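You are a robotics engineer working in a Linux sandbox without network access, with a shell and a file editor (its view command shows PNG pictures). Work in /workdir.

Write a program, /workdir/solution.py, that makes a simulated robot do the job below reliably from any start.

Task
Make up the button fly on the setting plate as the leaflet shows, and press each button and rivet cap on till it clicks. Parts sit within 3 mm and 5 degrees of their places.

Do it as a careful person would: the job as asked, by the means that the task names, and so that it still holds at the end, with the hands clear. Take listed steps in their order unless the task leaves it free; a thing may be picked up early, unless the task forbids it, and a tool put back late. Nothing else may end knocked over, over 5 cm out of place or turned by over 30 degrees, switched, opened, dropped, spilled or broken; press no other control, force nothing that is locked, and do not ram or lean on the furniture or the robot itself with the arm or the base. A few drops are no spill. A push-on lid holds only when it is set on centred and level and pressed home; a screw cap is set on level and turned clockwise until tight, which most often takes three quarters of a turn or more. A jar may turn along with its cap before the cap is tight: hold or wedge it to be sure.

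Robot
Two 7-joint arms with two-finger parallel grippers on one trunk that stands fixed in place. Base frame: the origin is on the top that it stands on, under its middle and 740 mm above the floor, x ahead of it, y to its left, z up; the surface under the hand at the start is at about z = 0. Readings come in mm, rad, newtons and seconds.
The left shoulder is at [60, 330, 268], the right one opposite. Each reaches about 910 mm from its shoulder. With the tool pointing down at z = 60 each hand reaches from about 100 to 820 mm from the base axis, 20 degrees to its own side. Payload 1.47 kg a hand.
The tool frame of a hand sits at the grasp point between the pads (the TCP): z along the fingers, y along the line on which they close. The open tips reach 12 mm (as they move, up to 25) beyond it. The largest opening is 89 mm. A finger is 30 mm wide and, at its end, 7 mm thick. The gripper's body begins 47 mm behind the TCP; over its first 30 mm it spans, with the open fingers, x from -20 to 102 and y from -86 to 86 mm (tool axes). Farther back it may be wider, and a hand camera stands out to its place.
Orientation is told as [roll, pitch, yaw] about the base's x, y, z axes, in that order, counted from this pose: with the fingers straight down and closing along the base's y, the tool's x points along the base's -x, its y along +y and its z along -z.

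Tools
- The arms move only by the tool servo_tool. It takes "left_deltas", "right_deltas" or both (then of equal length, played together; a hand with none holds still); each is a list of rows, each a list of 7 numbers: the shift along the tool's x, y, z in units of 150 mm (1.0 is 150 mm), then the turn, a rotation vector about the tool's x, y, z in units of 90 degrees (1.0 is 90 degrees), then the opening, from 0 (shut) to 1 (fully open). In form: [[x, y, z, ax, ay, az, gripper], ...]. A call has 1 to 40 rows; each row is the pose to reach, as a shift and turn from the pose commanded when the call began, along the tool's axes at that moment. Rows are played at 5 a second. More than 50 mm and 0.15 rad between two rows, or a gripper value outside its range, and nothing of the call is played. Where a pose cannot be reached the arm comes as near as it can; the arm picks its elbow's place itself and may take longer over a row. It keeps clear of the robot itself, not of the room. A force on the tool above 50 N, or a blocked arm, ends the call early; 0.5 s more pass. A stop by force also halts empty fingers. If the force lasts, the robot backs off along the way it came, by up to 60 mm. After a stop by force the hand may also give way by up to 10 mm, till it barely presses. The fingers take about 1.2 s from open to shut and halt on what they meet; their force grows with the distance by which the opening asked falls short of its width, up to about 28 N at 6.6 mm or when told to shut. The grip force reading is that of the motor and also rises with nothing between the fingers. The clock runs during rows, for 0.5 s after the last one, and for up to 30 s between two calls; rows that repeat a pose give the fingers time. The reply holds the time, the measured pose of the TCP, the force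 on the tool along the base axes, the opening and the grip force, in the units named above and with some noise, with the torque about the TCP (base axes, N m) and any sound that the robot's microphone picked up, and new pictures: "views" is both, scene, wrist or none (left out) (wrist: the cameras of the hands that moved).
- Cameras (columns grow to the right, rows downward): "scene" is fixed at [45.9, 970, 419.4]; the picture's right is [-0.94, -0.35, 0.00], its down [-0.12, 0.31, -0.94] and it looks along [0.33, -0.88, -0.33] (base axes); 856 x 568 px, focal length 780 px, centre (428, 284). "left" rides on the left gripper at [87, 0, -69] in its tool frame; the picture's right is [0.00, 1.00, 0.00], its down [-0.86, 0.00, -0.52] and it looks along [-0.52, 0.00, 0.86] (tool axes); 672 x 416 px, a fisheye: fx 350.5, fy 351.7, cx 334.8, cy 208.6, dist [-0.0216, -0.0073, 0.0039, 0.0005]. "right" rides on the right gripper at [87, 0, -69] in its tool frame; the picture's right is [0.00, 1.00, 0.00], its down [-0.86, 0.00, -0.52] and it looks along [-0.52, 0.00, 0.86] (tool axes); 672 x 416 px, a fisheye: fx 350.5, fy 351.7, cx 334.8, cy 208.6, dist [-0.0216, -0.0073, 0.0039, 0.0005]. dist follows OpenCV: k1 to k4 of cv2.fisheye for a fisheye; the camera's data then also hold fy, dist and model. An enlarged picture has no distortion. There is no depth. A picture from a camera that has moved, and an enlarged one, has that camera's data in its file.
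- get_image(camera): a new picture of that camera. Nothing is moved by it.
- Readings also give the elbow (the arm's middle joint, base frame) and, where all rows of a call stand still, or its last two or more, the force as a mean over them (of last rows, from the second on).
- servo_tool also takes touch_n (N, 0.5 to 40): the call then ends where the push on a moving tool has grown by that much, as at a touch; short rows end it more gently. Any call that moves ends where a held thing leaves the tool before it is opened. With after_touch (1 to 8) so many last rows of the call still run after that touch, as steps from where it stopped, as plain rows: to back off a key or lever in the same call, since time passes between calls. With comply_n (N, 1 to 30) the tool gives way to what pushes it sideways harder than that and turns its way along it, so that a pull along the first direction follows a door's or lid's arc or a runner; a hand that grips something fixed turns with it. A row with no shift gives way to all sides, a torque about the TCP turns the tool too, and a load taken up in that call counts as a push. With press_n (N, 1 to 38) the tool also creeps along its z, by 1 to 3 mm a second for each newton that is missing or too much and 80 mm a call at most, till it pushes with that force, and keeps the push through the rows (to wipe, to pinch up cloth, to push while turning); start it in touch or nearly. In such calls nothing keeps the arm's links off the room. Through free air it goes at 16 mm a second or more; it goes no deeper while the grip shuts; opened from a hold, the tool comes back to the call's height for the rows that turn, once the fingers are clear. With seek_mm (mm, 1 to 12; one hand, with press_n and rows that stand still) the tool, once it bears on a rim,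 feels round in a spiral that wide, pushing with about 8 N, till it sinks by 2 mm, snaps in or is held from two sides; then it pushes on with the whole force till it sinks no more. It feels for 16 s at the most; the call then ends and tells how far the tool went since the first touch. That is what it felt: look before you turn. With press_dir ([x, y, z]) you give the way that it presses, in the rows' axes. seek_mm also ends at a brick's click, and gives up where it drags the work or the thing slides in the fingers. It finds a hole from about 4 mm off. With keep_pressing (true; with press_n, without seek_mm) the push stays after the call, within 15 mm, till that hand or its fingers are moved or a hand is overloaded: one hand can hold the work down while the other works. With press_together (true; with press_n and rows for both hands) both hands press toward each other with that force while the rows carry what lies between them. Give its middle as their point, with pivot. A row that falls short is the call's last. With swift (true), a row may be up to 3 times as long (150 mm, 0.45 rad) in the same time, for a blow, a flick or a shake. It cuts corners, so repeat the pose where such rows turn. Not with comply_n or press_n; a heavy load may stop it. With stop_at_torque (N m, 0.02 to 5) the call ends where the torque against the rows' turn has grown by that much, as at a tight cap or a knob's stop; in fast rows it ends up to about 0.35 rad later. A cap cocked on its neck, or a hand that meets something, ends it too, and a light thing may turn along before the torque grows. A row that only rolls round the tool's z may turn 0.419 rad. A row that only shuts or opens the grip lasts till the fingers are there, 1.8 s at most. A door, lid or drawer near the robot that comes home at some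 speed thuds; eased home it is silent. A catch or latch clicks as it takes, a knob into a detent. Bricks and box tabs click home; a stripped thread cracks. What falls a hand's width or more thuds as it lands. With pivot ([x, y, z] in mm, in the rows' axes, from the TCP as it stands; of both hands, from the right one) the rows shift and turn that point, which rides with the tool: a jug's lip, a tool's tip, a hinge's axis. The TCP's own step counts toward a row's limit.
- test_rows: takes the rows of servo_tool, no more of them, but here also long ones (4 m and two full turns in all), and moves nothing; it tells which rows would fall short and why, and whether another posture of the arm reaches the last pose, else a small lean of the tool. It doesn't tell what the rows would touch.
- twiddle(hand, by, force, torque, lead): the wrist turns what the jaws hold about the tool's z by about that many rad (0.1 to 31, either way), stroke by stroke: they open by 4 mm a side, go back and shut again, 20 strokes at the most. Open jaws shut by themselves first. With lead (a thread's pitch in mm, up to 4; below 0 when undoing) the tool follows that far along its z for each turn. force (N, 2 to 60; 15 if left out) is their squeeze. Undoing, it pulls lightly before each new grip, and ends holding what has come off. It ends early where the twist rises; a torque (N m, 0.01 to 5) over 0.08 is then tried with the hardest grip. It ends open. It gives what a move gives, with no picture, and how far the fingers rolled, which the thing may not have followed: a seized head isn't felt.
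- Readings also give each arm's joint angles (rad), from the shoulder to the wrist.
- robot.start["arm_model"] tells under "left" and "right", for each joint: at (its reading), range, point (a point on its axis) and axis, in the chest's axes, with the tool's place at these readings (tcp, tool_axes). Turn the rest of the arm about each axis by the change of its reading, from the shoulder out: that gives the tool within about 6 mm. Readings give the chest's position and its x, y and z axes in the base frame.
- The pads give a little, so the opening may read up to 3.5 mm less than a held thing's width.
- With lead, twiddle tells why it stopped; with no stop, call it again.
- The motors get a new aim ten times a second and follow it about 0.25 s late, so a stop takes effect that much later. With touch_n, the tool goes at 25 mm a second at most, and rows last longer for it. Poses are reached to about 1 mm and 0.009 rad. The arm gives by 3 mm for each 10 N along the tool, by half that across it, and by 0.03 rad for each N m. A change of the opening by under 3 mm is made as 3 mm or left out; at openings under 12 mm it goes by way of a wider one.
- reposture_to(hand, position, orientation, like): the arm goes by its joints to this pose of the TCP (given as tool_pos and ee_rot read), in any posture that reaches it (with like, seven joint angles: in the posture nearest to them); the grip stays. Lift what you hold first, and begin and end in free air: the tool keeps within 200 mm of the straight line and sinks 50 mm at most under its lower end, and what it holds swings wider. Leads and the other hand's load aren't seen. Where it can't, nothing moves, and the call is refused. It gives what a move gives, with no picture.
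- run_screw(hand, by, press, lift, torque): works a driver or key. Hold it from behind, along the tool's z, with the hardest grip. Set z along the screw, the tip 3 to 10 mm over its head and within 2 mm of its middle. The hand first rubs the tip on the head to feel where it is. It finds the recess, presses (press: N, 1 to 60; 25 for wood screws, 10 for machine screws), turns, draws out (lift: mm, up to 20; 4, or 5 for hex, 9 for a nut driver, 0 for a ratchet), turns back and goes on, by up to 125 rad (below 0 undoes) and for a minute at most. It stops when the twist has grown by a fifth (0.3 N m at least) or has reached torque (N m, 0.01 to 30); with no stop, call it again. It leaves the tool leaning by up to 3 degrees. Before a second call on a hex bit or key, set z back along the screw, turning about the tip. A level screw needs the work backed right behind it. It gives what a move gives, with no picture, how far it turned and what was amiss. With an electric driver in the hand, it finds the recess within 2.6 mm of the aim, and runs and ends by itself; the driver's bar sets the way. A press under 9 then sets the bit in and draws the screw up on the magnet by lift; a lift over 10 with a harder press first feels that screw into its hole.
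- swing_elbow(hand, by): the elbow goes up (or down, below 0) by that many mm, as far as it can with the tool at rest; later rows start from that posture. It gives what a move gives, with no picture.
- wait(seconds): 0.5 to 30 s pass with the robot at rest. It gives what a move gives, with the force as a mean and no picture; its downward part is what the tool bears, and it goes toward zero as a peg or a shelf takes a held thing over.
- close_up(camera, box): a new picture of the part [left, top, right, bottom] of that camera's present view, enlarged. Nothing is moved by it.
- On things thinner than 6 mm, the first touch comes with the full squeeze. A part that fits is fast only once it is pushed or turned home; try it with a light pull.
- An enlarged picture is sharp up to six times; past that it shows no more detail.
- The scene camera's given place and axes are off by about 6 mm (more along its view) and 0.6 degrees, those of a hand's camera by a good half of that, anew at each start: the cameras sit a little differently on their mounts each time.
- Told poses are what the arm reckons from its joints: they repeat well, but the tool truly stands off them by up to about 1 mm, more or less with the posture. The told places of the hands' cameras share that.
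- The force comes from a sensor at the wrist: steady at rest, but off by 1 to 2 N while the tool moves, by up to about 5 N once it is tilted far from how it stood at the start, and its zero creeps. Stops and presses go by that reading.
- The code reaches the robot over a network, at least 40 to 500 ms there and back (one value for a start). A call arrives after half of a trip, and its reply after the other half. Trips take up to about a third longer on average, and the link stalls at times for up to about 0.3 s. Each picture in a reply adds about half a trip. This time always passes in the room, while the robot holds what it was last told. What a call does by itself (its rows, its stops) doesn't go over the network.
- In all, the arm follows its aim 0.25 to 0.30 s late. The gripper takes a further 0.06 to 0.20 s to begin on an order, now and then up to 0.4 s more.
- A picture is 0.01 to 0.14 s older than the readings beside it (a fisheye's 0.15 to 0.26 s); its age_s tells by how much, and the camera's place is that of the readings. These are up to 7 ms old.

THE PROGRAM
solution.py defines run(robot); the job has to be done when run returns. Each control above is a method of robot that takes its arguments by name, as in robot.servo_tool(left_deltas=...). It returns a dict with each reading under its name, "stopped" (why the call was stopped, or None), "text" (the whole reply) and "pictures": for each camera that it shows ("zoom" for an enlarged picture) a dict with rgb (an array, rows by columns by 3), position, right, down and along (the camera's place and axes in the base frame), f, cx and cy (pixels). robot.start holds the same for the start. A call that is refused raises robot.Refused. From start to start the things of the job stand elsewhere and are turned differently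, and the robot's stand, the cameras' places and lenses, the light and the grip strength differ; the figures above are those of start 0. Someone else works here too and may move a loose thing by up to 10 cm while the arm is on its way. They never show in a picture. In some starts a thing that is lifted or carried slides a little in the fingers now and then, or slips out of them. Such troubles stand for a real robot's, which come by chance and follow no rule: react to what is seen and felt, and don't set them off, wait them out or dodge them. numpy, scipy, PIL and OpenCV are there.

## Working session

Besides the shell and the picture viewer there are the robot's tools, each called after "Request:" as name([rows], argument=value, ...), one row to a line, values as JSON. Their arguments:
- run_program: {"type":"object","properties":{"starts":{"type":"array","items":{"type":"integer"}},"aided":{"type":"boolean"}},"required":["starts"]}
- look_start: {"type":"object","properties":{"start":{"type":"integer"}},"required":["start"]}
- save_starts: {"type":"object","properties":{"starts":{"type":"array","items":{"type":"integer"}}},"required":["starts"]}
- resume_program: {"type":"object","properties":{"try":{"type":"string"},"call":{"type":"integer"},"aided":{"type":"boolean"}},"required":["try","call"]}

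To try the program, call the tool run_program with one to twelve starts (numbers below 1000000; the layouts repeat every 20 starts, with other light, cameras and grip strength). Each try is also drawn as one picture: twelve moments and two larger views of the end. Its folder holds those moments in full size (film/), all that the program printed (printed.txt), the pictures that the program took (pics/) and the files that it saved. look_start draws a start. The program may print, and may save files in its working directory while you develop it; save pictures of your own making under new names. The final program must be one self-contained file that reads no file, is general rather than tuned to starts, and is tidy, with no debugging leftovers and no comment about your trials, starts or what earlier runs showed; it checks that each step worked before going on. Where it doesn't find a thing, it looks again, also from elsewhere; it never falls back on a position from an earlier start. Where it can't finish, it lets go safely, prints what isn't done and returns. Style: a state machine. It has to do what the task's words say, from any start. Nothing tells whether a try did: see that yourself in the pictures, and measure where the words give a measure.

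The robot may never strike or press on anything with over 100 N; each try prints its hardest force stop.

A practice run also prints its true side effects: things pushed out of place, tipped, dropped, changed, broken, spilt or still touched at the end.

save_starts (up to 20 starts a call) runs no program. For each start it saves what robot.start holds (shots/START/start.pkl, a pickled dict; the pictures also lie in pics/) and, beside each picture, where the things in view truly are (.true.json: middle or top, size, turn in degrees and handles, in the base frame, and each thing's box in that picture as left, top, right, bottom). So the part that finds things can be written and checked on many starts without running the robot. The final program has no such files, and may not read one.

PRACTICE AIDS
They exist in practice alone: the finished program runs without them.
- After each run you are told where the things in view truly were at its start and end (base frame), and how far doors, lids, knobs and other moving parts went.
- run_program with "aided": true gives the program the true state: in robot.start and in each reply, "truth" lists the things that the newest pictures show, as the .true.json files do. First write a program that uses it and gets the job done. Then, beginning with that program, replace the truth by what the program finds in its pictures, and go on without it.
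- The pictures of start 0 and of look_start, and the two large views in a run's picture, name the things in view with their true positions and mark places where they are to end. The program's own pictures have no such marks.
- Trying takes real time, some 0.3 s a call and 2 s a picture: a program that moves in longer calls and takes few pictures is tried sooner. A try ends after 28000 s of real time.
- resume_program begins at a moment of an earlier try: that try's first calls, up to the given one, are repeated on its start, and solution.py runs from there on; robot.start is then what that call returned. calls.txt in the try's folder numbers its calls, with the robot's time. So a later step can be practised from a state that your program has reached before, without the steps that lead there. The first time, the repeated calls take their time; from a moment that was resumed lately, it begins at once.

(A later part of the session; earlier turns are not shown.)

```bash
cd /workdir/dev/src; cat 00_head.py 10_shapes.py 30_bench.py
```

```text
"""Make up the button fly on the setting plate.

The leaflet's order is: five tacks and two rivet posts into the plate's recesses, the denim over
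them, the leather patch over the posts, then five buttons and two caps pressed on till they click.

Everything is found in the hand cameras' pictures by fitting the parts' outlines to edges. A part
that has fallen over is stood up on a free spot first. `Job` is the state machine.
Lengths are in mm, angles in rad, forces in N; poses are 4 x 4 matrices in the base frame.
"""
import collections
import contextlib
import functools
import itertools

import cv2
import numpy as np
from scipy.optimize import least_squares
from scipy.sparse.csgraph import dijkstra
from scipy.spatial.transform import Rotation

UP = np.array([0.0, 0.0, 1.0])
DOWN = np.diag([-1.0, 1.0, -1.0, 1.0])  # the tool with its fingers straight down
DEGREE = np.pi / 180
inverse = np.linalg.inv


class Setback(Exception):
    """A step did not work; the job tidies up, looks again and goes on."""


class NoWay(Setback):
    """An arm cannot be brought to where it is wanted; nothing has come to harm."""


# --------------------------------------------------------------------------------------------
# Poses
# --------------------------------------------------------------------------------------------

def length(vectors):
    return np.linalg.norm(vectors, axis=-1)


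def unit(vectors):
    return vectors / (length(vectors)[..., None] + 1e-12)


def shift(offsets):
    offsets = np.asarray(offsets, float)
    poses = np.tile(np.eye(4), offsets.shape[:-1] + (1, 1))
    poses[..., :3, 3] = offsets
    return poses


def turn(axis, angles):
    poses = np.tile(np.eye(4), np.shape(angles) + (1, 1))
    i, j = {"x": (1, 2), "y": (2, 0), "z": (0, 1)}[axis]
    poses[..., i, i] = poses[..., j, j] = np.cos(angles)
    poses[..., j, i], poses[..., i, j] = np.sin(angles), -np.sin(angles)
    return poses


def apply(poses, points):
    """The points carried by one pose, or a list of points carried by each of many poses."""
    origin = poses[:3, 3] if poses.ndim == 2 else poses[..., None, :3, 3]
    return np.asarray(points) @ np.swapaxes(poses[..., :3, :3], -1, -2) + origin


def lowest(poses, points):
    return apply(poses, points)[..., 2].min(axis=-1)


def raised(pose, height):
    return shift(height * UP) @ pose


def nudged(pose, offset, rotation, pivot):
    """The pose turned about a pivot by a rotation vector, then shifted."""
    motion = np.eye(4)
    motion[:3, :3] = Rotation.from_rotvec(rotation).as_matrix()
    return shift(pivot + offset) @ motion @ shift(-pivot) @ pose


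def rotation_between(first, second):
    """The rotation vector, in base axes, that takes the first pose's axes to the second's."""
    return Rotation.from_matrix(second[:3, :3] @ first[:3, :3].T).as_rotvec()


def along(axis):
    """A pose with this z axis and a level y axis."""
    return turn("z", np.arctan2(axis[1], axis[0])) @ turn("y", np.arccos(np.clip(axis[2], -1, 1)))


def tilt_of(poses):
    return np.arccos(np.clip(poses[..., 2, 2], -1, 1))


def yaw_of(pose):
    return np.arctan2(pose[1, 0], pose[0, 0])


def full_turn(count):
    return np.arange(count) * 2 * np.pi / count


def circle(count):
    angles = full_turn(count)
    return np.stack([np.cos(angles), np.sin(angles), np.zeros(count)], axis=1)


def grid(xs, ys, z=0.0):
    return np.stack(np.broadcast_arrays(np.asarray(xs, float)[:, None], ys, z), axis=-1)


def spread(half, step):
    count = int(round(half / step))
    return np.arange(-count, count + 1) * step


# --------------------------------------------------------------------------------------------
# The shapes of the things
# --------------------------------------------------------------------------------------------

class Turned:
    """A small metal part, round about its z axis, with its origin in its underside.

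    pieces: convex profiles as (height, radius); marks: circles that show as creases;
    bands: (height, width) where the fingers can hold it; steady: the tilt from which it still
    falls upright; bite: how far the fingertips go past the first band when it is fitted.
    """

    def __init__(self, name, metal, pieces, marks=(), bands=(), steady=0.0, bite=0.0):
        self.name, self.metal, self.marks, self.bands = name, metal, marks, bands
        self.steady, self.bite = steady, bite
        self.pieces = [np.array(piece, float) for piece in pieces]
        self.height, self.radius = np.vstack(self.pieces).max(axis=0)
        self.middle = UP * self.height / 2
        self.cloud = np.vstack([h * UP + r * circle(24) for h, r in np.vstack(self.pieces)])

    def outline(self, pose, eye):
        """Points, tangents and weights (1 on the silhouette) of the edges that the eye sees."""
        sight = unit(apply(inverse(pose), eye) - self.middle)
        points, tangents, weights = self._edges(2 * int(np.arccos(sight[2]) / DEGREE / 2) + 1)
        facing = pose @ turn("z", np.arctan2(sight[1], sight[0]))
        return apply(facing, points), tangents @ facing[:3, :3].T, weights

    @functools.lru_cache(maxsize=None)
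    def _edges(self, degrees):
        across, side, sight = turn("y", degrees * DEGREE)[:3, :3].T
        points, tangents = [], []
        for piece in self.pieces:
            cloud = np.vstack([h * UP + r * circle(72) for h, r in piece])
            flat = np.stack([cloud @ across, cloud @ side], axis=1)
            hull = cv2.convexHull(flat.astype(np.float32), returnPoints=False)[:, 0]
            hull = np.append(hull, hull[0])
            run = np.append(0, np.cumsum(length(np.diff(flat[hull], axis=0))))
            stops = np.arange(0.3, run[-1], 0.6)
            points.append(np.stack([np.interp(stops, run, c) for c in cloud[hull].T], axis=1))
            tangents.append(np.diff(cloud[hull], axis=0)[np.searchsorted(run, stops) - 1])
        on_hulls = sum(map(len, points))
        for h, r in self.marks:
            spokes = circle(int(10 * r))
            points.append(h * UP + r * spokes)
            tangents.append(np.cross(UP, spokes))
        points, tangents = np.vstack(points), np.vstack(tangents)
        depths = spread(20, 0.25)
        rays = points[:, None] + depths[:, None] * sight
        within = np.zeros(rays.shape[:2], bool)
        for piece in self.pieces:
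            radius = np.interp(rays[..., 2], piece[:, 0], piece[:, 1], left=0, right=0)
            within |= (length(rays[..., :2]) < radius - 0.1) & (abs(depths) > 0.3)
        shown = ~within[:, depths > 0].any(axis=1)
        doubled = length(np.cross(points[:, None] - points, sight)) < 0.35
        shown &= ~(np.tril(doubled, -1) & shown).any(axis=1)
        weights = np.where(within.any(axis=1), 0.8, 1.0)
        weights[on_hulls:] = 0.5
        return points[shown], tangents[shown], weights[shown]


class Flat:
    """A flat thing with its origin in its top face.

    corners: its outline, anticlockwise; frame: a closed line printed on it;
    holes, radii: the circles that show round each hole.
    """

    def __init__(self, name, thickness, corners, frame=(), holes=(), radii=(), rimmed=True):
        self.name, self.thickness, self.radii = name, thickness, radii
        self.corners = np.array([(x, y, 0.0) for x, y in corners])
        self.holes = np.array([(x, y, 0.0) for x, y in holes])
        self.cloud = np.vstack([self.corners, self.corners - thickness * UP])
        self.low, self.high = self.cloud.min(axis=0), self.cloud.max(axis=0)
        self.middle = (self.low + self.high) / 2 * (1, 1, 0)
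        self.radius = length(self.high - self.middle)
        lines = [self._line(self.corners)] if rimmed else []
        lines += [self._line(np.array([(x, y, 0.0) for x, y in frame]))] if frame else []
        for hole, circles in zip(self.holes, radii):
            lines += [(hole + r * circle(36), np.cross(UP, circle(36))) for r in circles]
        self.points, self.tangents = (np.vstack(a) for a in zip(*lines))
        self.rim = np.arange(len(lines[0][0]) if rimmed else 0)

    @staticmethod
    def _line(corners):
        sides = np.roll(corners, -1, axis=0) - corners
        counts = np.ceil(length(sides) / min(5, length(sides).sum() / 100)).astype(int)
        points = [corner + side * (np.arange(count)[:, None] + 0.5) / count
                  for corner, side, count in zip(corners, sides, counts)]
        return np.vstack(points), np.repeat(unit(sides), counts, axis=0)

    def outline(self, pose, eye):
        """Points, tangents and weights of the edges that show from the eye."""
        sight = apply(inverse(pose), eye) - self.points[self.rim]
        facing = self.rim[(np.cross(self.tangents[self.rim], UP) * sight).sum(axis=1) > 0]
        points = self.points.copy()
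        points[facing] -= self.thickness * UP
        return apply(pose, points), self.tangents @ pose[:3, :3].T, np.ones(len(points))


def oblong(x0, x1, y0, y1):
    return [(x0, y0), (x1, y0), (x1, y1), (x0, y1)]


TACK = Turned("tack", "steel", [[(0, 6), (1.5, 6)], [(1.5, 1.5), (9.3, 1.5), (12, 0.35)]],
              marks=[(0, 6), (1.5, 6)],
              bands=[(6.5, 3), (0.75, 12)], steady=45 * DEGREE, bite=2.5)
POST = Turned("rivet post", "copper", [[(0, 5), (1.5, 5)], [(1.5, 1.5), (11.2, 1.5), (14, 0.3)]],
              marks=[(0, 5), (1.5, 5)],
              bands=[(6.5, 3), (0.75, 10)], steady=35 * DEGREE, bite=2.5)
BUTTON = Turned("button", "brass",
                [[(0, 4.75), (6, 4.75)], [(6, 8.2), (7.2, 9.5), (10, 9.5), (10.6, 8.7)]],
                marks=[(0, 4.75), (0, 2.7), (10, 9.5), (10.6, 8.7), (10.6, 7.45), (10.6, 2.8)],
                bands=[(8.5, 19), (0.6, 9.5)], steady=18 * DEGREE, bite=4.5)
CAP = Turned("rivet cap", "copper",
             [[(0, 5.9), (3, 5.55)], [(3, 5.55), (3.4, 6), (6.2, 6), (7, 5.2)]],
             marks=[(0, 5.9), (0, 2.7), (6.2, 6), (7, 5.2), (7, 3.95), (7, 2.75)],
             bands=[(4.5, 12), (2, 12)], steady=35 * DEGREE, bite=2.7)

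ROW = [(0, -38.0 * k) for k in range(5)]
PAIR = [(-45.0, 0), (-87.0, 0)]
BARE_SPOT = (-66, -133, 0)  # on the plate, well away from its recesses and edges
RECESS = 2.0
PLATE = Flat("setting plate", 12, oblong(-115, 34, -185, 34), holes=ROW + PAIR,
             radii=[(8.3, 9.5)] * 5 + [(7.3, 8.5)] * 2, rimmed=False)
DENIM = Flat("denim", 4, [(-21, -175), (21, -175), (21, 21), (-112, 21), (-112, -21), (-21, -21)],
             holes=ROW + PAIR, radii=[(2.8, 3.7)] * 7)
PATCH = Flat("leather patch", 3, oblong(-34, 34, -17, 17), holes=[(-21, 0), (21, 0)],
             radii=[(2.6,)] * 2)
MAT = Flat("mat", 9, oblong(-150, 150, -338, 338), frame=oblong(-147, 147, -335, 335))
LEAFLET = Flat("leaflet", 3, oblong(0, 300, -210, 210))
FINGERTIPS = Flat("shut fingertips", 0, oblong(0, 14, -6.1, 6.1))
LEAFLET_SLOPE = 60 * DEGREE
PLATE_TOP = MAT.thickness + PLATE.thickness
SMALL = (TACK, POST, BUTTON, CAP)
PINS = (TACK, POST)
FLATS = (DENIM, PATCH)
SHAFTS = {pin: Turned(pin.name, pin.metal, pin.pieces[1:]) for pin in PINS}


# --------------------------------------------------------------------------------------------
# What stands where
# --------------------------------------------------------------------------------------------

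class Block:
    """A box between two corners of a frame, with its upright edges rounded."""

    def __init__(self, frame, low, high, rounding=0.0):
        low, high = np.array(low, float), np.array(high, float)
        self.to_own = inverse(frame @ shift((low + high) / 2))
        self.half, self.rounding = (high - low) / 2, rounding

    def distance(self, points):
        beyond = abs(apply(self.to_own, points)) - self.half
        x, y, z = beyond[..., 0] + self.rounding, beyond[..., 1] + self.rounding, beyond[..., 2]
        return self._joined(self._joined(x, y) - self.rounding, z)

    @staticmethod
    def _joined(a, b):
        return np.where((a > 0) & (b > 0), np.sqrt(a * a + b * b), np.maximum(a, b))

    def hides(self, eye, points):
        start = apply(self.to_own, points)
        way = apply(self.to_own, eye) - start + 1e-9
        first, second = (-self.half - start) / way, (self.half - start) / way
        enter = np.minimum(first, second).max(axis=-1)
        leave = np.maximum(first, second).min(axis=-1)
        crossed = (enter < leave) & (leave > 0) & (enter < 1)
        if not self.rounding or not crossed.any():
            return crossed
        nearest = -(start * way)[..., :2].sum(axis=-1) / (way ** 2)[..., :2].sum(axis=-1)
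        nearest = np.clip(nearest, np.maximum(enter, 0), np.minimum(leave, 1))
        return crossed & (self.distance(points + nearest[..., None] * (eye - points)) < 0.01)


def pillar(frame, radius, bottom, top):
    return Block(frame, (-radius, -radius, bottom), (radius, radius, top), radius)


class Solids:
    def __init__(self, blocks):
        self.blocks = list(blocks)

    def distance(self, points):
        return functools.reduce(np.minimum, (block.distance(points) for block in self.blocks))

    def hide(self, eye, points):
        points = points + 1.5 * unit(eye - points)
        return np.any([block.hides(eye, points) for block in self.blocks], axis=0)

    def near(self, point, reach):
        return Solids(block for block in self.blocks if block.distance(point) < reach)


class Part:
    """A thing of the job: its pose, and the views that this rests on."""

    def __init__(self, shape, pose, views=()):
        self.shape, self.pose, self.views = shape, pose, list(views)

    @property
    def middle(self):
        return apply(self.pose, self.shape.middle)

    def blocks(self):
        if self.shape is DENIM:
            return [Block(self.pose, (-21, -175, -4), (21, 21, 0)),
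                    Block(self.pose, (-112, -21, -4), (21, 21, 0))]
        if self.shape in SMALL:
            return [pillar(self.pose, piece[:, 1].max(), piece[0, 0], piece[-1, 0])
                    for piece in self.shape.pieces]
        prop = 150 * UP * (self.shape is LEAFLET)
        return [Block(self.pose, self.shape.low - prop, self.shape.high)]


# The wooden rests on which the denim and the patch are laid out, as x and y spans under them.
RESTS = {DENIM: [(-25, 25, -92, -84), (-25, 25, -3, 5), (-109, -59, -8, 0)],
         PATCH: [(-18, -11, -24, 24), (11, 18, -24, 24)]}
REST_TOPS = {DENIM: MAT.thickness + 14, PATCH: MAT.thickness + 12}
FAR = 2000.0


class Bench:
    """The table, the robot's stand, and everything that has been found on the table."""

    def __init__(self, shoulders):
        base = np.eye(4)
        self.stand = [pillar(base, 20, 0, FAR), pillar(base, 48, 0, 60),
                      Block(base, (-110, -32, 45), (88, 32, 105))]
        for x, y, z in shoulders:
            self.stand += [pillar(shift((x, y, 0)), 66, 0, 14), pillar(shift((x, y, 0)), 48, 0, z)]
        self.fixed = self.stand + [Block(base, (-FAR, -FAR, -FAR), (FAR, FAR, 0))]
        # The arms keep within these bounds, where the room's walls may stand.
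        self.bounds = [Block(base, (-FAR, -FAR, 0), (FAR, shoulders[:, 1].min() - 160, FAR)),
                       Block(base, (670, -FAR, 0), (FAR, FAR, FAR))]
        self.plate = self.mat = self.leaflet = None
        self.rests, self.loose, self.fitted = [], [], []
        self.homes = {}  # where the denim and the patch were first found

    def furniture(self):
        found = [thing for thing in (self.plate, self.mat, self.leaflet) if thing]
        return self.fixed + self.rests + [block for thing in found for block in thing.blocks()]

    def blocks(self, without=None):
        parts = [part for part in self.loose + self.fitted if part is not without]
        return self.furniture() + self.bounds + [b for part in parts for b in part.blocks()]

    def supports(self, without=None):
        """All that a small part can lie on or be hidden by."""
        flat = [part for part in self.loose + self.fitted
                if part.shape in FLATS and part is not without]
        return Solids(self.furniture() + [block for part in flat for block in part.blocks()])

    def level_at(self, points, without=None):
        """The height of the surface at these points."""
        heights = np.arange(0, 30.5, 0.5)
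        column = np.asarray(points)[..., None, :] * (1, 1, 0) + (heights[:, None] - 0.25) * UP
        level = Solids(b for b in self.supports(without).blocks if abs(b.to_own[2, 2]) > 0.9)
        return ((level.distance(column) < 0) * heights).max(axis=-1)

    def hit(self, view, point):
        """Where a small part would be that shows at this point."""
        line = view.at_height(point, np.arange(36, 4, -1)[:, None])
        return line[(self.supports().distance(line - 5.5 * UP) < 0).argmax()]

    def add(self, part):
        self.loose.append(part)
        shape = part.shape
        if shape in RESTS and shape not in self.homes:
            self.homes[shape] = part.pose
            self.rests += [Block(part.pose, (x0, y0, -20), (x1, y1, -shape.thickness))
                           for x0, x1, y0, y1 in RESTS[shape]]
```

```bash
cd /workdir/dev/src; cat 50_plan.py
```

```text
# --------------------------------------------------------------------------------------------
# Planning moves and grips
# --------------------------------------------------------------------------------------------

CLUTTER_TOP = 38.0  # nothing that lies on the table is higher
FOREARM_MARGIN, HAND_MARGIN = 19.0, 27.0  # the robot refuses to bring them nearer to itself
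HOVER = 50.0  # the height of the fingertips, or of what they hold, between jobs
SKIM = 1.2  # their height over the ground when they slide a part along
REGRIP_COST = 15.0  # of a grip after which the part has to be set down and taken again
# Where a view cannot be had as asked: so many times as far off, and so much more aslant.
VIEW_CHANGES = [(1, 0), (1, 0), (1.35, 0), (1, 0.25), (1.35, 0.25), (1.8, 0), (1, 0.5), (1.8, 0.4)]
PARKED = {"left": (0.85, 0.1, -1.22, 1.5, 0.0, 1.65), "right": (1.25, 0.1, -1.22, 1.5, 0.0, 1.65)}
SET_DOWNS = DOWN @ turn("y", np.radians(np.arange(-23, 68, 5)))  # above 0 the camera is on top
SPINS = {DENIM: 1, PATCH: 2, **dict.fromkeys(SMALL, 36)}  # ways round in which a part can be fitted


def opening_for(width):
    return max(width + 8, 14)


def release_costs(shape, in_hand, width):
    """For each of the SET_DOWNS: how far a small part held like this is from standing."""
    tips = [(side * FINGER_HALF, 0, finger_reach(width)) for side in (-1, 1)]
    tilts = tilt_of(SET_DOWNS @ in_hand)
    falls = np.maximum(0, lowest(SET_DOWNS @ in_hand, shape.cloud) - lowest(SET_DOWNS, tips))
    return (12 * (tilts > shape.steady) + 12 * tilts + 40 * np.maximum(0, tilts - np.pi / 2)
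            + 0.6 * falls + 4 * np.maximum(0, falls - 5))


def holds_of_turned(shape, direct):
    """Ways to hold a small part: square on to fit it, or else to stand it up somewhere."""
    if direct:
        asides = (9, 10.5) if shape in PINS else (0, 3, -3, 6, -6, 9, -9, 11, -11)
        choices = itertools.product(shape.bands[:1], [0.0], asides, [shape.bite, shape.bite - 1])
    else:
        asides = (0, 4, -4, 7, -7, 9, -9, 10.5, -10.5, 11.5, -11.5, 12.5, -12.5)
        pitches = spread(np.pi, 5 * DEGREE)
        choices = itertools.product(shape.bands, pitches, asides, (2.3, 3, 4, 5.5))
    for (height, width), pitch, aside, bite in choices:
        tool = (shift(height * UP) @ DOWN @ turn("y", pitch)
                @ shift((-aside, 0, bite - finger_reach(width))))
        cloud = apply(inverse(tool), shape.cloud)
        x, y, z = cloud.T
        if ((abs(x) < FINGER_HALF + 0.7) & (abs(y) > width / 2 + 0.2) & (z < 26)).any():
            continue  # a wider part of it would come between the pads
        if direct:
            cost = 0.15 * abs(aside - asides[0]) + 3 * (shape.bite - bite)
        else:
            cost = (REGRIP_COST + release_costs(shape, inverse(tool), width).min() + abs(pitch)
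                    + 0.5 * max(0, abs(aside) - 9) + 2 * max(0, 3 - bite))
        yield tool, width, cost


def holds_of_flat(shape, direct):
    """Ways to hold the denim or the patch by two opposite edges: square on to fit it, or else
    also askew, to take it back to its rests."""
    if shape is DENIM:
        spans = [(0, 42, y, abs(y + 57) / 20) for y in (-57, -45, -76, -95, -120)]
        spans += [(np.pi / 2, 42, y, y / 10) for y in (45, 66) if not direct]
    else:
        spans = [(0, 68, y, abs(y) / 4) for y in (0, 7, -7, 14, -14, 20, -20)]
        spans += [(np.pi / 2, 34, y, 3 + abs(y) / 4) for y in (0, 12, -12, 24, -24)]
    depths = (1.2, 0.2, -0.6) if direct else (2, 0.5, -1, -2.5)  # of the fingertips, below it
    skews = [(0.0, 0.0)] if direct else itertools.product(spread(0.15, 0.05), spread(0.3, 0.3))
    choices = itertools.product(spans, (-1, 1), depths, skews)
    for (yaw, width, along_it, cost), way, depth, (roll, pitch) in choices:
        tips = shift((0, along_it, FINGER_HALF * np.sin(abs(pitch)) - shape.thickness - depth))
        tool = (turn("z", yaw) @ tips @ turn("y", roll) @ turn("x", pitch)
                @ shift(finger_reach(width) * UP) @ turn("z", way * np.pi / 2) @ DOWN)
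        cost += 3 * (depths[0] - depth) + 2 * width * abs(roll) + 40 * abs(pitch)
        yield tool, width, cost + REGRIP_COST * (not direct)


@functools.lru_cache(maxsize=None)
def holds_of(shape, direct):
    """Tool poses in the part's frame, with their widths and costs."""
    holds = (holds_of_turned if shape in SMALL else holds_of_flat)(shape, direct)
    return [np.array(column) for column in zip(*holds)]


class Grip:
    """A way to take a part; it is direct if the part can be fitted without setting it down."""

    def __init__(self, arm, part, pose, hover, width, cost):
        self.arm, self.part, self.pose, self.hover = arm, part, pose, hover
        self.width, self.cost, self.direct = width, cost, False


class Obstacles(Solids):
    """All that an arm must not touch, and of that what belongs to the robot's own body."""

    def __init__(self, things, body):
        super().__init__(dict.fromkeys(things + body))
        self.body = Solids(body)


class Planner:
    """Chooses poses that an arm reaches with room to spare, and takes it there.

    One arm works at a time; the other waits in its parked posture.
    """

    def __init__(self, bench, arms):
        self.bench, self.arms = bench, arms
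        self.tried = []  # grips made so far; one that failed is not chosen again at once
        self.shunned = {arm: [] for arm in arms}  # postures to which no way was found
        self.trails = {arm: [] for arm in arms}  # postures passed so far
        self.taken = []  # spots that looked free, but where something was felt

    def other(self, arm):
        return next(other for other in self.arms if other is not arm)

    @staticmethod
    def parking(arm):
        return np.append(PARKED[arm.side], np.clip(arm.joints[6], -2.6, 2.6))

    def obstacles(self, arm, without=None, as_it_stands=False):
        """What this arm must keep clear of, with the other arm parked or as it stands."""
        other = self.other(arm)
        joints = other.joints if as_it_stands or other.parked else self.parking(other)
        hand = Block(other.chain.forward(joints[None])[0][0], (-40, -86, -150), (105, 86, 25), 30)
        return Obstacles(self.bench.blocks(without),
                         self.bench.stand + other.chain.blocks(joints) + [hand])

    @staticmethod
    def room(arm, joints, solids, opening):
        """The tool's poses in these postures, and the room to spare round the hand and the links:
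        from anything, and from the robot's own body."""
        tools, links = arm.chain.balls(joints)
        centres, radii = hand_balls(opening)
        moving = np.hstack([links[:, Chain.ELBOW:], apply(tools, centres)])
        sizes = np.append(Chain.RADII[Chain.ELBOW:], radii)
        numbers = Chain.ELBOW + np.arange(len(sizes))
        upper_arm = (length(moving[:, :, None] - links[:, None, :Chain.ELBOW])
                     - Chain.RADII[:Chain.ELBOW]).min(axis=2)
        body = solids.body.distance(moving)
        body = np.where(numbers < Chain.WRIST, body - FOREARM_MARGIN,
                        np.minimum(body, upper_arm) - HAND_MARGIN) - sizes
        things = solids.distance(moving) - np.where(numbers < len(Chain.RADII), 10, 2) - sizes
        return tools, np.minimum(things, body).min(axis=1), body.min(axis=1)

    def reach(self, arm, poses, solids, opening):
        """Postures for these poses, and the effort of each: infinite where there is none."""
        joints, solved = arm.chain.solve(poses)
        _, room, from_body = self.room(arm, joints, solids, opening)
        swing, elbow, wrist = joints[:, 0], joints[:, 3], abs(joints[:, 5])
        strains = [swing - 1.6, elbow - 2.8, 1.1 - elbow, 0.2 - wrist, (12 - from_body) / 20]
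        effort = 0.5 * abs(joints - arm.joints).max(axis=1) + 8 * np.maximum(0, strains).sum(axis=0)
        for posture in self.shunned[arm]:
            effort += 10 * (abs(joints - posture).max(axis=1) < 0.4)
        return joints, np.where(solved & (room > 0), effort, np.inf)

    def route(self, arm, end, hints=()):
        """Postures to pass through on the way to this one; the hints may be among them."""
        solids = self.obstacles(arm, as_it_stands=True)
        tips = np.vstack([finger_points(arm.width, arm.width)[::6], arm.load])

        def spare(joints):
            tools, room, _ = self.room(arm, joints, solids, arm.width)
            points = apply(tools, tips)
            gaps = np.minimum(solids.distance(points) - 6, points[..., 2] - CLUTTER_TOP - 4)
            return tools[:, :3, 3], np.minimum(room, gaps.min(axis=1))

        ends = np.array([arm.joints, end])
        vias = np.vstack([self._vias(arm, ends), *hints])
        stops = np.vstack([ends, vias[spare(vias)[1] > 0]])
        places, room = spare(stops)
        allowed = min(0, *(room[:2] - 1))
        costs = abs(stops[:, None] - stops).max(axis=2) + 0.5 + places[:, 2] / 200
        costs += abs(stops[:, 1]) < 0.1  # with the upper arm plumb, the posture is ill defined

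        @functools.lru_cache(maxsize=None)
        def is_clear(first, second):
            count = 3 + int(abs(stops[first] - stops[second]).max() / 0.05)
            passed, gaps = spare(np.linspace(stops[first], stops[second], count))
            stray = length(passed - np.linspace(passed[0], passed[-1], count)).max()
            sink = min(passed[0, 2], passed[-1, 2]) - passed[:, 2].min()
            return gaps.min() >= allowed and stray < 160 and sink < 35

        while True:
            before = dijkstra(costs, indices=0, return_predecessors=True)[1]
            if before[1] < 0:
                raise NoWay(f"no free way for the {arm.side} arm")
            path = [1]
            while path[0]:
                path.insert(0, before[path[0]])
            blocked = next((leg for leg in zip(path, path[1:]) if not is_clear(*leg)), None)
            if not blocked:
                return stops[path[1:-1]]
            costs[blocked] = np.inf

    def _vias(self, arm, ends):
        """Postures that may help between these two: higher, drawn in, aloft, or used lately."""
        ends = np.vstack([ends, ends.mean(axis=0)])
        tools = arm.chain.forward(ends)[0]
        tools[2, 2, 3] = tools[:2, 2, 3].mean()
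        inward = unit((arm.chain.shoulder - tools[:, :3, 3]) * (1, 1, 0))
        joints, solved = arm.chain.solve(np.vstack(
            [shift(rise * UP + pull * inward) @ tools
             for rise in (12, 50, 120, 220) for pull in (0, 130, -90)]))
        aloft = [(swing, lean, 0, 2 - lean, 0, np.pi - 2, roll)
                 for swing in (0.3, 0.9) for lean in (-0.25, 0.25) for roll in ends[:, 6]]
        return np.vstack([joints[solved], *aloft, *self.trails[arm][-4:]])

    def _go(self, arm, goal, joints):
        """Go to a pose and posture, planning the rest of the way anew from each stop."""
        vias = self.route(arm, joints)
        for _ in range(8):
            self.trails[arm].append(arm.joints)
            if not len(vias):
                arm.swing(goal, joints)
                return
            arm.swing(arm.chain.forward(vias[:1])[0][0], vias[0])
            vias = self.route(arm, joints, vias[1:])
        raise NoWay(f"the {arm.side} arm does not get there")

    def park(self, arm):
        if not arm.parked:
            joints = self.parking(arm)
            self._go(arm, arm.chain.forward(joints[None])[0][0], joints)
            arm.parked = True

    def travel(self, arm, goal):
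        self.park(self.other(arm))
        joints = arm.chain.solve(goal[None])[0][0]
        try:
            self._go(arm, goal, joints)
        except NoWay:
            self.shunned[arm].append(joints)
            raise

    def look_at(self, point, distance, slant, penalty=None, arms=None):
        """Bring a camera to see a point from this far and this slant; gives the arm that does.

        penalty(eyes, joints) adds a cost to each viewpoint.
        """
        viewpoints = (self._viewpoint(point, distance * farther, slant + lower, penalty, arms)
                      for farther, lower in VIEW_CHANGES)
        for arm, pose in itertools.islice(filter(None, viewpoints), 4):
            with contextlib.suppress(NoWay):
                self.travel(arm, pose)
                arm.rest()
                return arm
        raise NoWay("no camera can be brought to see that place")

    def _viewpoint(self, point, distance, slant, penalty, arms):
        """The arm and the tool's pose for such a view, or None."""
        yaws, sights = (a.ravel() for a in np.meshgrid(full_turn(24), np.radians((7, 15, 24))))
        rays = distance * np.stack([-np.sin(sights), 0 * sights, np.cos(sights)], axis=1)
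        best, least = None, np.inf
        for arm in arms or self.arms:
            poses = (shift(point) @ turn("z", yaws) @ DOWN @ turn("y", sights - slant)
                     @ shift(-arm.mount[:3, 3] - rays))
            solids = self.obstacles(arm)
            joints, costs = self.reach(arm, poses, solids, arm.width)
            eyes, tips = (poses @ arm.mount)[:, :3, 3], apply(poses, finger_points(0, arm.width))
            costs += abs(sights - slant) + 3 * (sights.max() - sights) + 5 * arm.parked
            costs += 3 * self.bench.supports().hide(eyes, point)
            costs += penalty(eyes, joints) if penalty else 0
            balls, radii = hand_balls(arm.width)
            gaps = np.hstack([solids.distance(apply(poses, balls)) - radii, solids.distance(tips)])
            cramped = (gaps.min(axis=1) < 12) | (tips[..., 2].min(axis=1) < HOVER)
            costs[cramped | Solids(self.bench.stand).hide(eyes, point)] = np.inf
            if costs.min() < least:
                best, least = (arm, poses[costs.argmin()]), costs.min()
        return best

    def _holds(self, arm, part, direct):
        """Tool poses round the part that leave room for the fingers, with widths and costs."""
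        holds, widths, costs = holds_of(part.shape, direct)
        frames, solids = part.pose[None], self.obstacles(arm, part)
        if part.shape in SMALL:
            upright = tilt_of(part.pose) < 0.01
            frame = turn("z", yaw_of(self.bench.mat.pose)) if upright else along(part.pose[:3, 2])
            spins = full_turn(24 if upright and not direct else 72)
            frames = shift(part.pose[:3, 3]) @ frame @ turn("z", spins)
        else:  # with this hold it must be possible to put it back
            homes = self.bench.homes[part.shape] @ turn("z", full_turn(SPINS[part.shape]))
            costs = costs + np.min([self.reach(arm, home @ holds, solids, FULL_OPENING)[1]
                                    for home in homes], axis=0) / 10
        poses, widths = (frames[:, None] @ holds).reshape(-1, 4, 4), np.tile(widths, len(frames))
        lean, roll = tilt_of(poses @ DOWN), abs(poses[:, 2, 1])
        steep = (lean < (25 if direct else 50) * DEGREE) & (roll < 0.35)
        nearby, gaps = solids.near(part.middle, part.shape.radius + 45), np.zeros(len(poses))
        for width in np.unique(widths):
            fingers = finger_points(width, opening_for(width))
            fingers = np.vstack([fingers, fingers[::3] - 14 * UP])
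            for chunk in np.array_split(np.flatnonzero(steep & (widths == width)), 40):
                gaps[chunk] = nearby.distance(apply(poses[chunk], fingers)).min(axis=1)
        costs = np.tile(costs, len(frames)) + 2 * lean + 8 * roll + np.maximum(0, 2.2 - gaps) ** 2
        keep = (gaps > 0.4) & np.isfinite(costs)
        return poses[keep], widths[keep], costs[keep]

    def _staleness(self, poses):
        """A cost for each of these tool poses that is like one tried before."""
        costs = np.zeros(len(poses))
        for old in self.tried:
            _, apart_y, apart_z, apart = length((poses - old)[:, :3].transpose(2, 0, 1))
            costs += (apart < 20) * (3 * (apart_y < 0.45) + 4 * (apart_z < 0.12))
        return costs

    def grip(self, arm, part, direct):
        """The best way for this arm to take the part, or None."""
        poses, widths, costs = self._holds(arm, part, direct)
        if not len(poses):
            return None
        costs += self._staleness(poses)
        order = np.argsort(costs)  # go on with the best of all, and the best of each orientation
        _, firsts = np.unique(np.rint(100 * poses[order, :3, :3].reshape(-1, 9)).astype(int),
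                              axis=0, return_index=True)
        keep = np.union1d(order[:300], order[firsts])
        poses, widths, costs = poses[keep], widths[keep], costs[keep]
        rises = HOVER - lowest(poses, finger_points(17, 17)[::6])
        backs = np.maximum(25, rises / -poses[:, 2, 2]) + 45 * (part.shape in FLATS)
        hovers, solids = poses @ shift(np.outer(-backs, UP)), self.obstacles(arm, part)
        for stops in (poses, hovers):
            costs += self.reach(arm, stops, solids, opening_for(widths.max()))[1] / 2
        eyes, cloud = (hovers @ arm.mount)[:, None, :3, 3], apply(part.pose, part.shape.cloud)
        costs += 1.5 * self.bench.supports(part).hide(eyes, cloud).mean(axis=1) ** 0.5
        k = costs.argmin()
        best = Grip(arm, part, poses[k], hovers[k], widths[k], costs[k])
        return best if np.isfinite(best.cost) else None

    def _shoves(self, part, stroke, solids):
        """The poses, with their costs, from which the shut fingertips can make this stroke."""
        cloud, tips = apply(part.pose, part.shape.cloud) - part.middle, finger_points(0, 0)
        asides, leans, skews = (a.ravel() for a in
                                np.meshgrid(spread(9, 1.5), spread(0.15, 0.15), full_turn(24)))
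        poses = (shift(np.outer(asides, (0, 1, 0))) @ turn("x", leans) @ turn("z", skews) @ DOWN
                 @ shift(-finger_reach(0) * UP))
        behind = apply(poses, tips)[..., 0].max(axis=1) - (cloud @ unit(stroke)).min() + 2.5
        rises = cloud[:, 2].min() + SKIM - lowest(poses, tips)
        poses = (shift(part.middle) @ turn("z", np.arctan2(stroke[1], stroke[0]))
                 @ shift(np.stack([-behind, 0 * behind, rises], axis=1)) @ poses)
        swept = np.concatenate([apply(poses, tips) + k / 3 * stroke for k in range(4)], axis=1)
        free = solids.distance(swept).min(axis=1) > 0.8
        costs = 0.4 * abs(asides) + 10 * abs(leans) + 8 * abs(np.sin(2 * skews))
        costs += 2 * abs(np.cos(skews)) + self._staleness(poses) / 3
        return poses[free], costs[free]

    def shove(self, part):
        """How to slide a hemmed-in part toward open ground: the arm, the pose above the place
        where it begins, the pose there, and the stroke."""
        solids, options = Solids(self.bench.blocks(part)).near(part.middle, 250), []
        core = (apply(part.pose, part.shape.cloud) + part.middle) / 2
        for way, far in itertools.product(circle(8) @ self.bench.mat.pose[:3, :3].T, (15, 45)):
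            poses, costs = self._shoves(part, far * way, solids)
            track = core[:, None] + np.outer(np.arange(6, far, 3), way)
            if not len(poses) or solids.distance(track).min() < 0:
                continue
            ground = part.middle + 22 * circle(16)[:, None] + np.outer((20, 45, 100, 200), way)
            costs += 30 * np.mean(solids.distance(ground) < 0) - far / 10
            for arm in self.arms:
                totals = costs + self.reach(arm, shift(far * way) @ poses, self.obstacles(arm), 0)[1]
                cost, pose, hover = self.lowering(arm, poses, arm.load, 0, totals)
                options += [(cost, arm, hover, pose, far * way)] if np.isfinite(cost) else []
        if not options:
            raise Setback(f"there is no way to take the {part.shape.name} or to slide it")
        return min(options, key=lambda option: option[0])[1:]

    def lowering(self, arm, poses, cloud, opening, costs=0.0):
        """Of these poses, the best to come straight down to, as (cost, pose, pose above it)."""
        low = lowest(poses, np.vstack([cloud, finger_points(opening, opening)]))
        hovers = shift(np.outer(np.maximum(HOVER - low, 20), UP)) @ poses
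        solids = self.obstacles(arm)
        for stops in (poses, hovers):
            costs = costs + self.reach(arm, stops, solids, opening)[1] / 2
        return costs.min(), poses[costs.argmin()], hovers[costs.argmin()]

    def fitting(self, arm, shape, seat, in_hand, width):
        """How this arm can put the part that it holds like this in its seat."""
        poses = seat @ turn("z", full_turn(SPINS[shape])) @ inverse(in_hand)
        beside = [block for part in self.bench.loose + self.bench.fitted for block in part.blocks()
                  if part.shape in SMALL and length((part.pose - seat)[:2, 3]) > 8]
        fingers = apply(poses, finger_points(width, opening_for(width)))
        gaps = Solids(self.bench.fixed + beside).distance(fingers).min(axis=1)
        costs = 4 * np.maximum(0, 3 - gaps)
        if shape in (BUTTON, CAP):  # the arm gives way outward under load: let a pad take that
            costs += 2 * abs(poses[:, :3, 0] @ unit((seat[:3, 3] - arm.chain.shoulder) * (1, 1, 0)))
        return self.lowering(arm, poses, apply(in_hand, shape.cloud), width, costs)

    def setting_down(self, arm, shape, in_hand):
        """How this arm can put down what it holds: a small part as upright as can be."""
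        if shape in FLATS:
            return self.fitting(arm, shape, self.bench.homes[shape], in_hand, arm.width)
        spots = apply(self.bench.mat.pose, grid(spread(120, 20), spread(300, 20)).reshape(-1, 3))
        spots[:, 2] = self.bench.level_at(spots)
        even = (self.bench.level_at(spots[:, None] + 28 * circle(8)) == spots[:, 2:]).all(axis=1)
        things = [block for part in self.bench.loose + self.bench.fitted for block in part.blocks()]
        things += Part(DENIM, self.bench.plate.pose).blocks() + self.bench.rests
        things += [pillar(shift(spot), 10, -FAR, FAR) for spot in self.taken]
        space = Solids(things).distance(spots)
        ranges = np.array([length((spots - other.chain.shoulder)[:, :2]) for other in self.arms])
        costs = (np.maximum(0, abs(ranges - 480) - 130).sum(axis=0) / 20
                 + np.maximum(0, 55 - space) / 6 + 99 * (~even | (space < 22)))
        chosen = []
        for k in np.argsort(costs):
            if costs[k] < 99 and all(length(spots[k] - spots[other]) > 50 for other in chosen):
                chosen.append(k)
        releases = release_costs(shape, in_hand, arm.width)
        spot, yaw, lean = (a.ravel() for a in
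                           np.meshgrid(chosen[:8], full_turn(24), np.argsort(releases)[:5]))
        poses = turn("z", yaw) @ SET_DOWNS[lean] @ shift(-apply(in_hand, shape.middle))
        cloud = apply(in_hand, shape.cloud)
        low = lowest(poses, np.vstack([cloud, finger_points(arm.width, arm.width)]))
        poses = shift(spots[spot] - np.outer(low, UP)) @ poses
        return self.lowering(arm, poses, cloud, arm.width + 12, costs[spot] + releases[lean])
```

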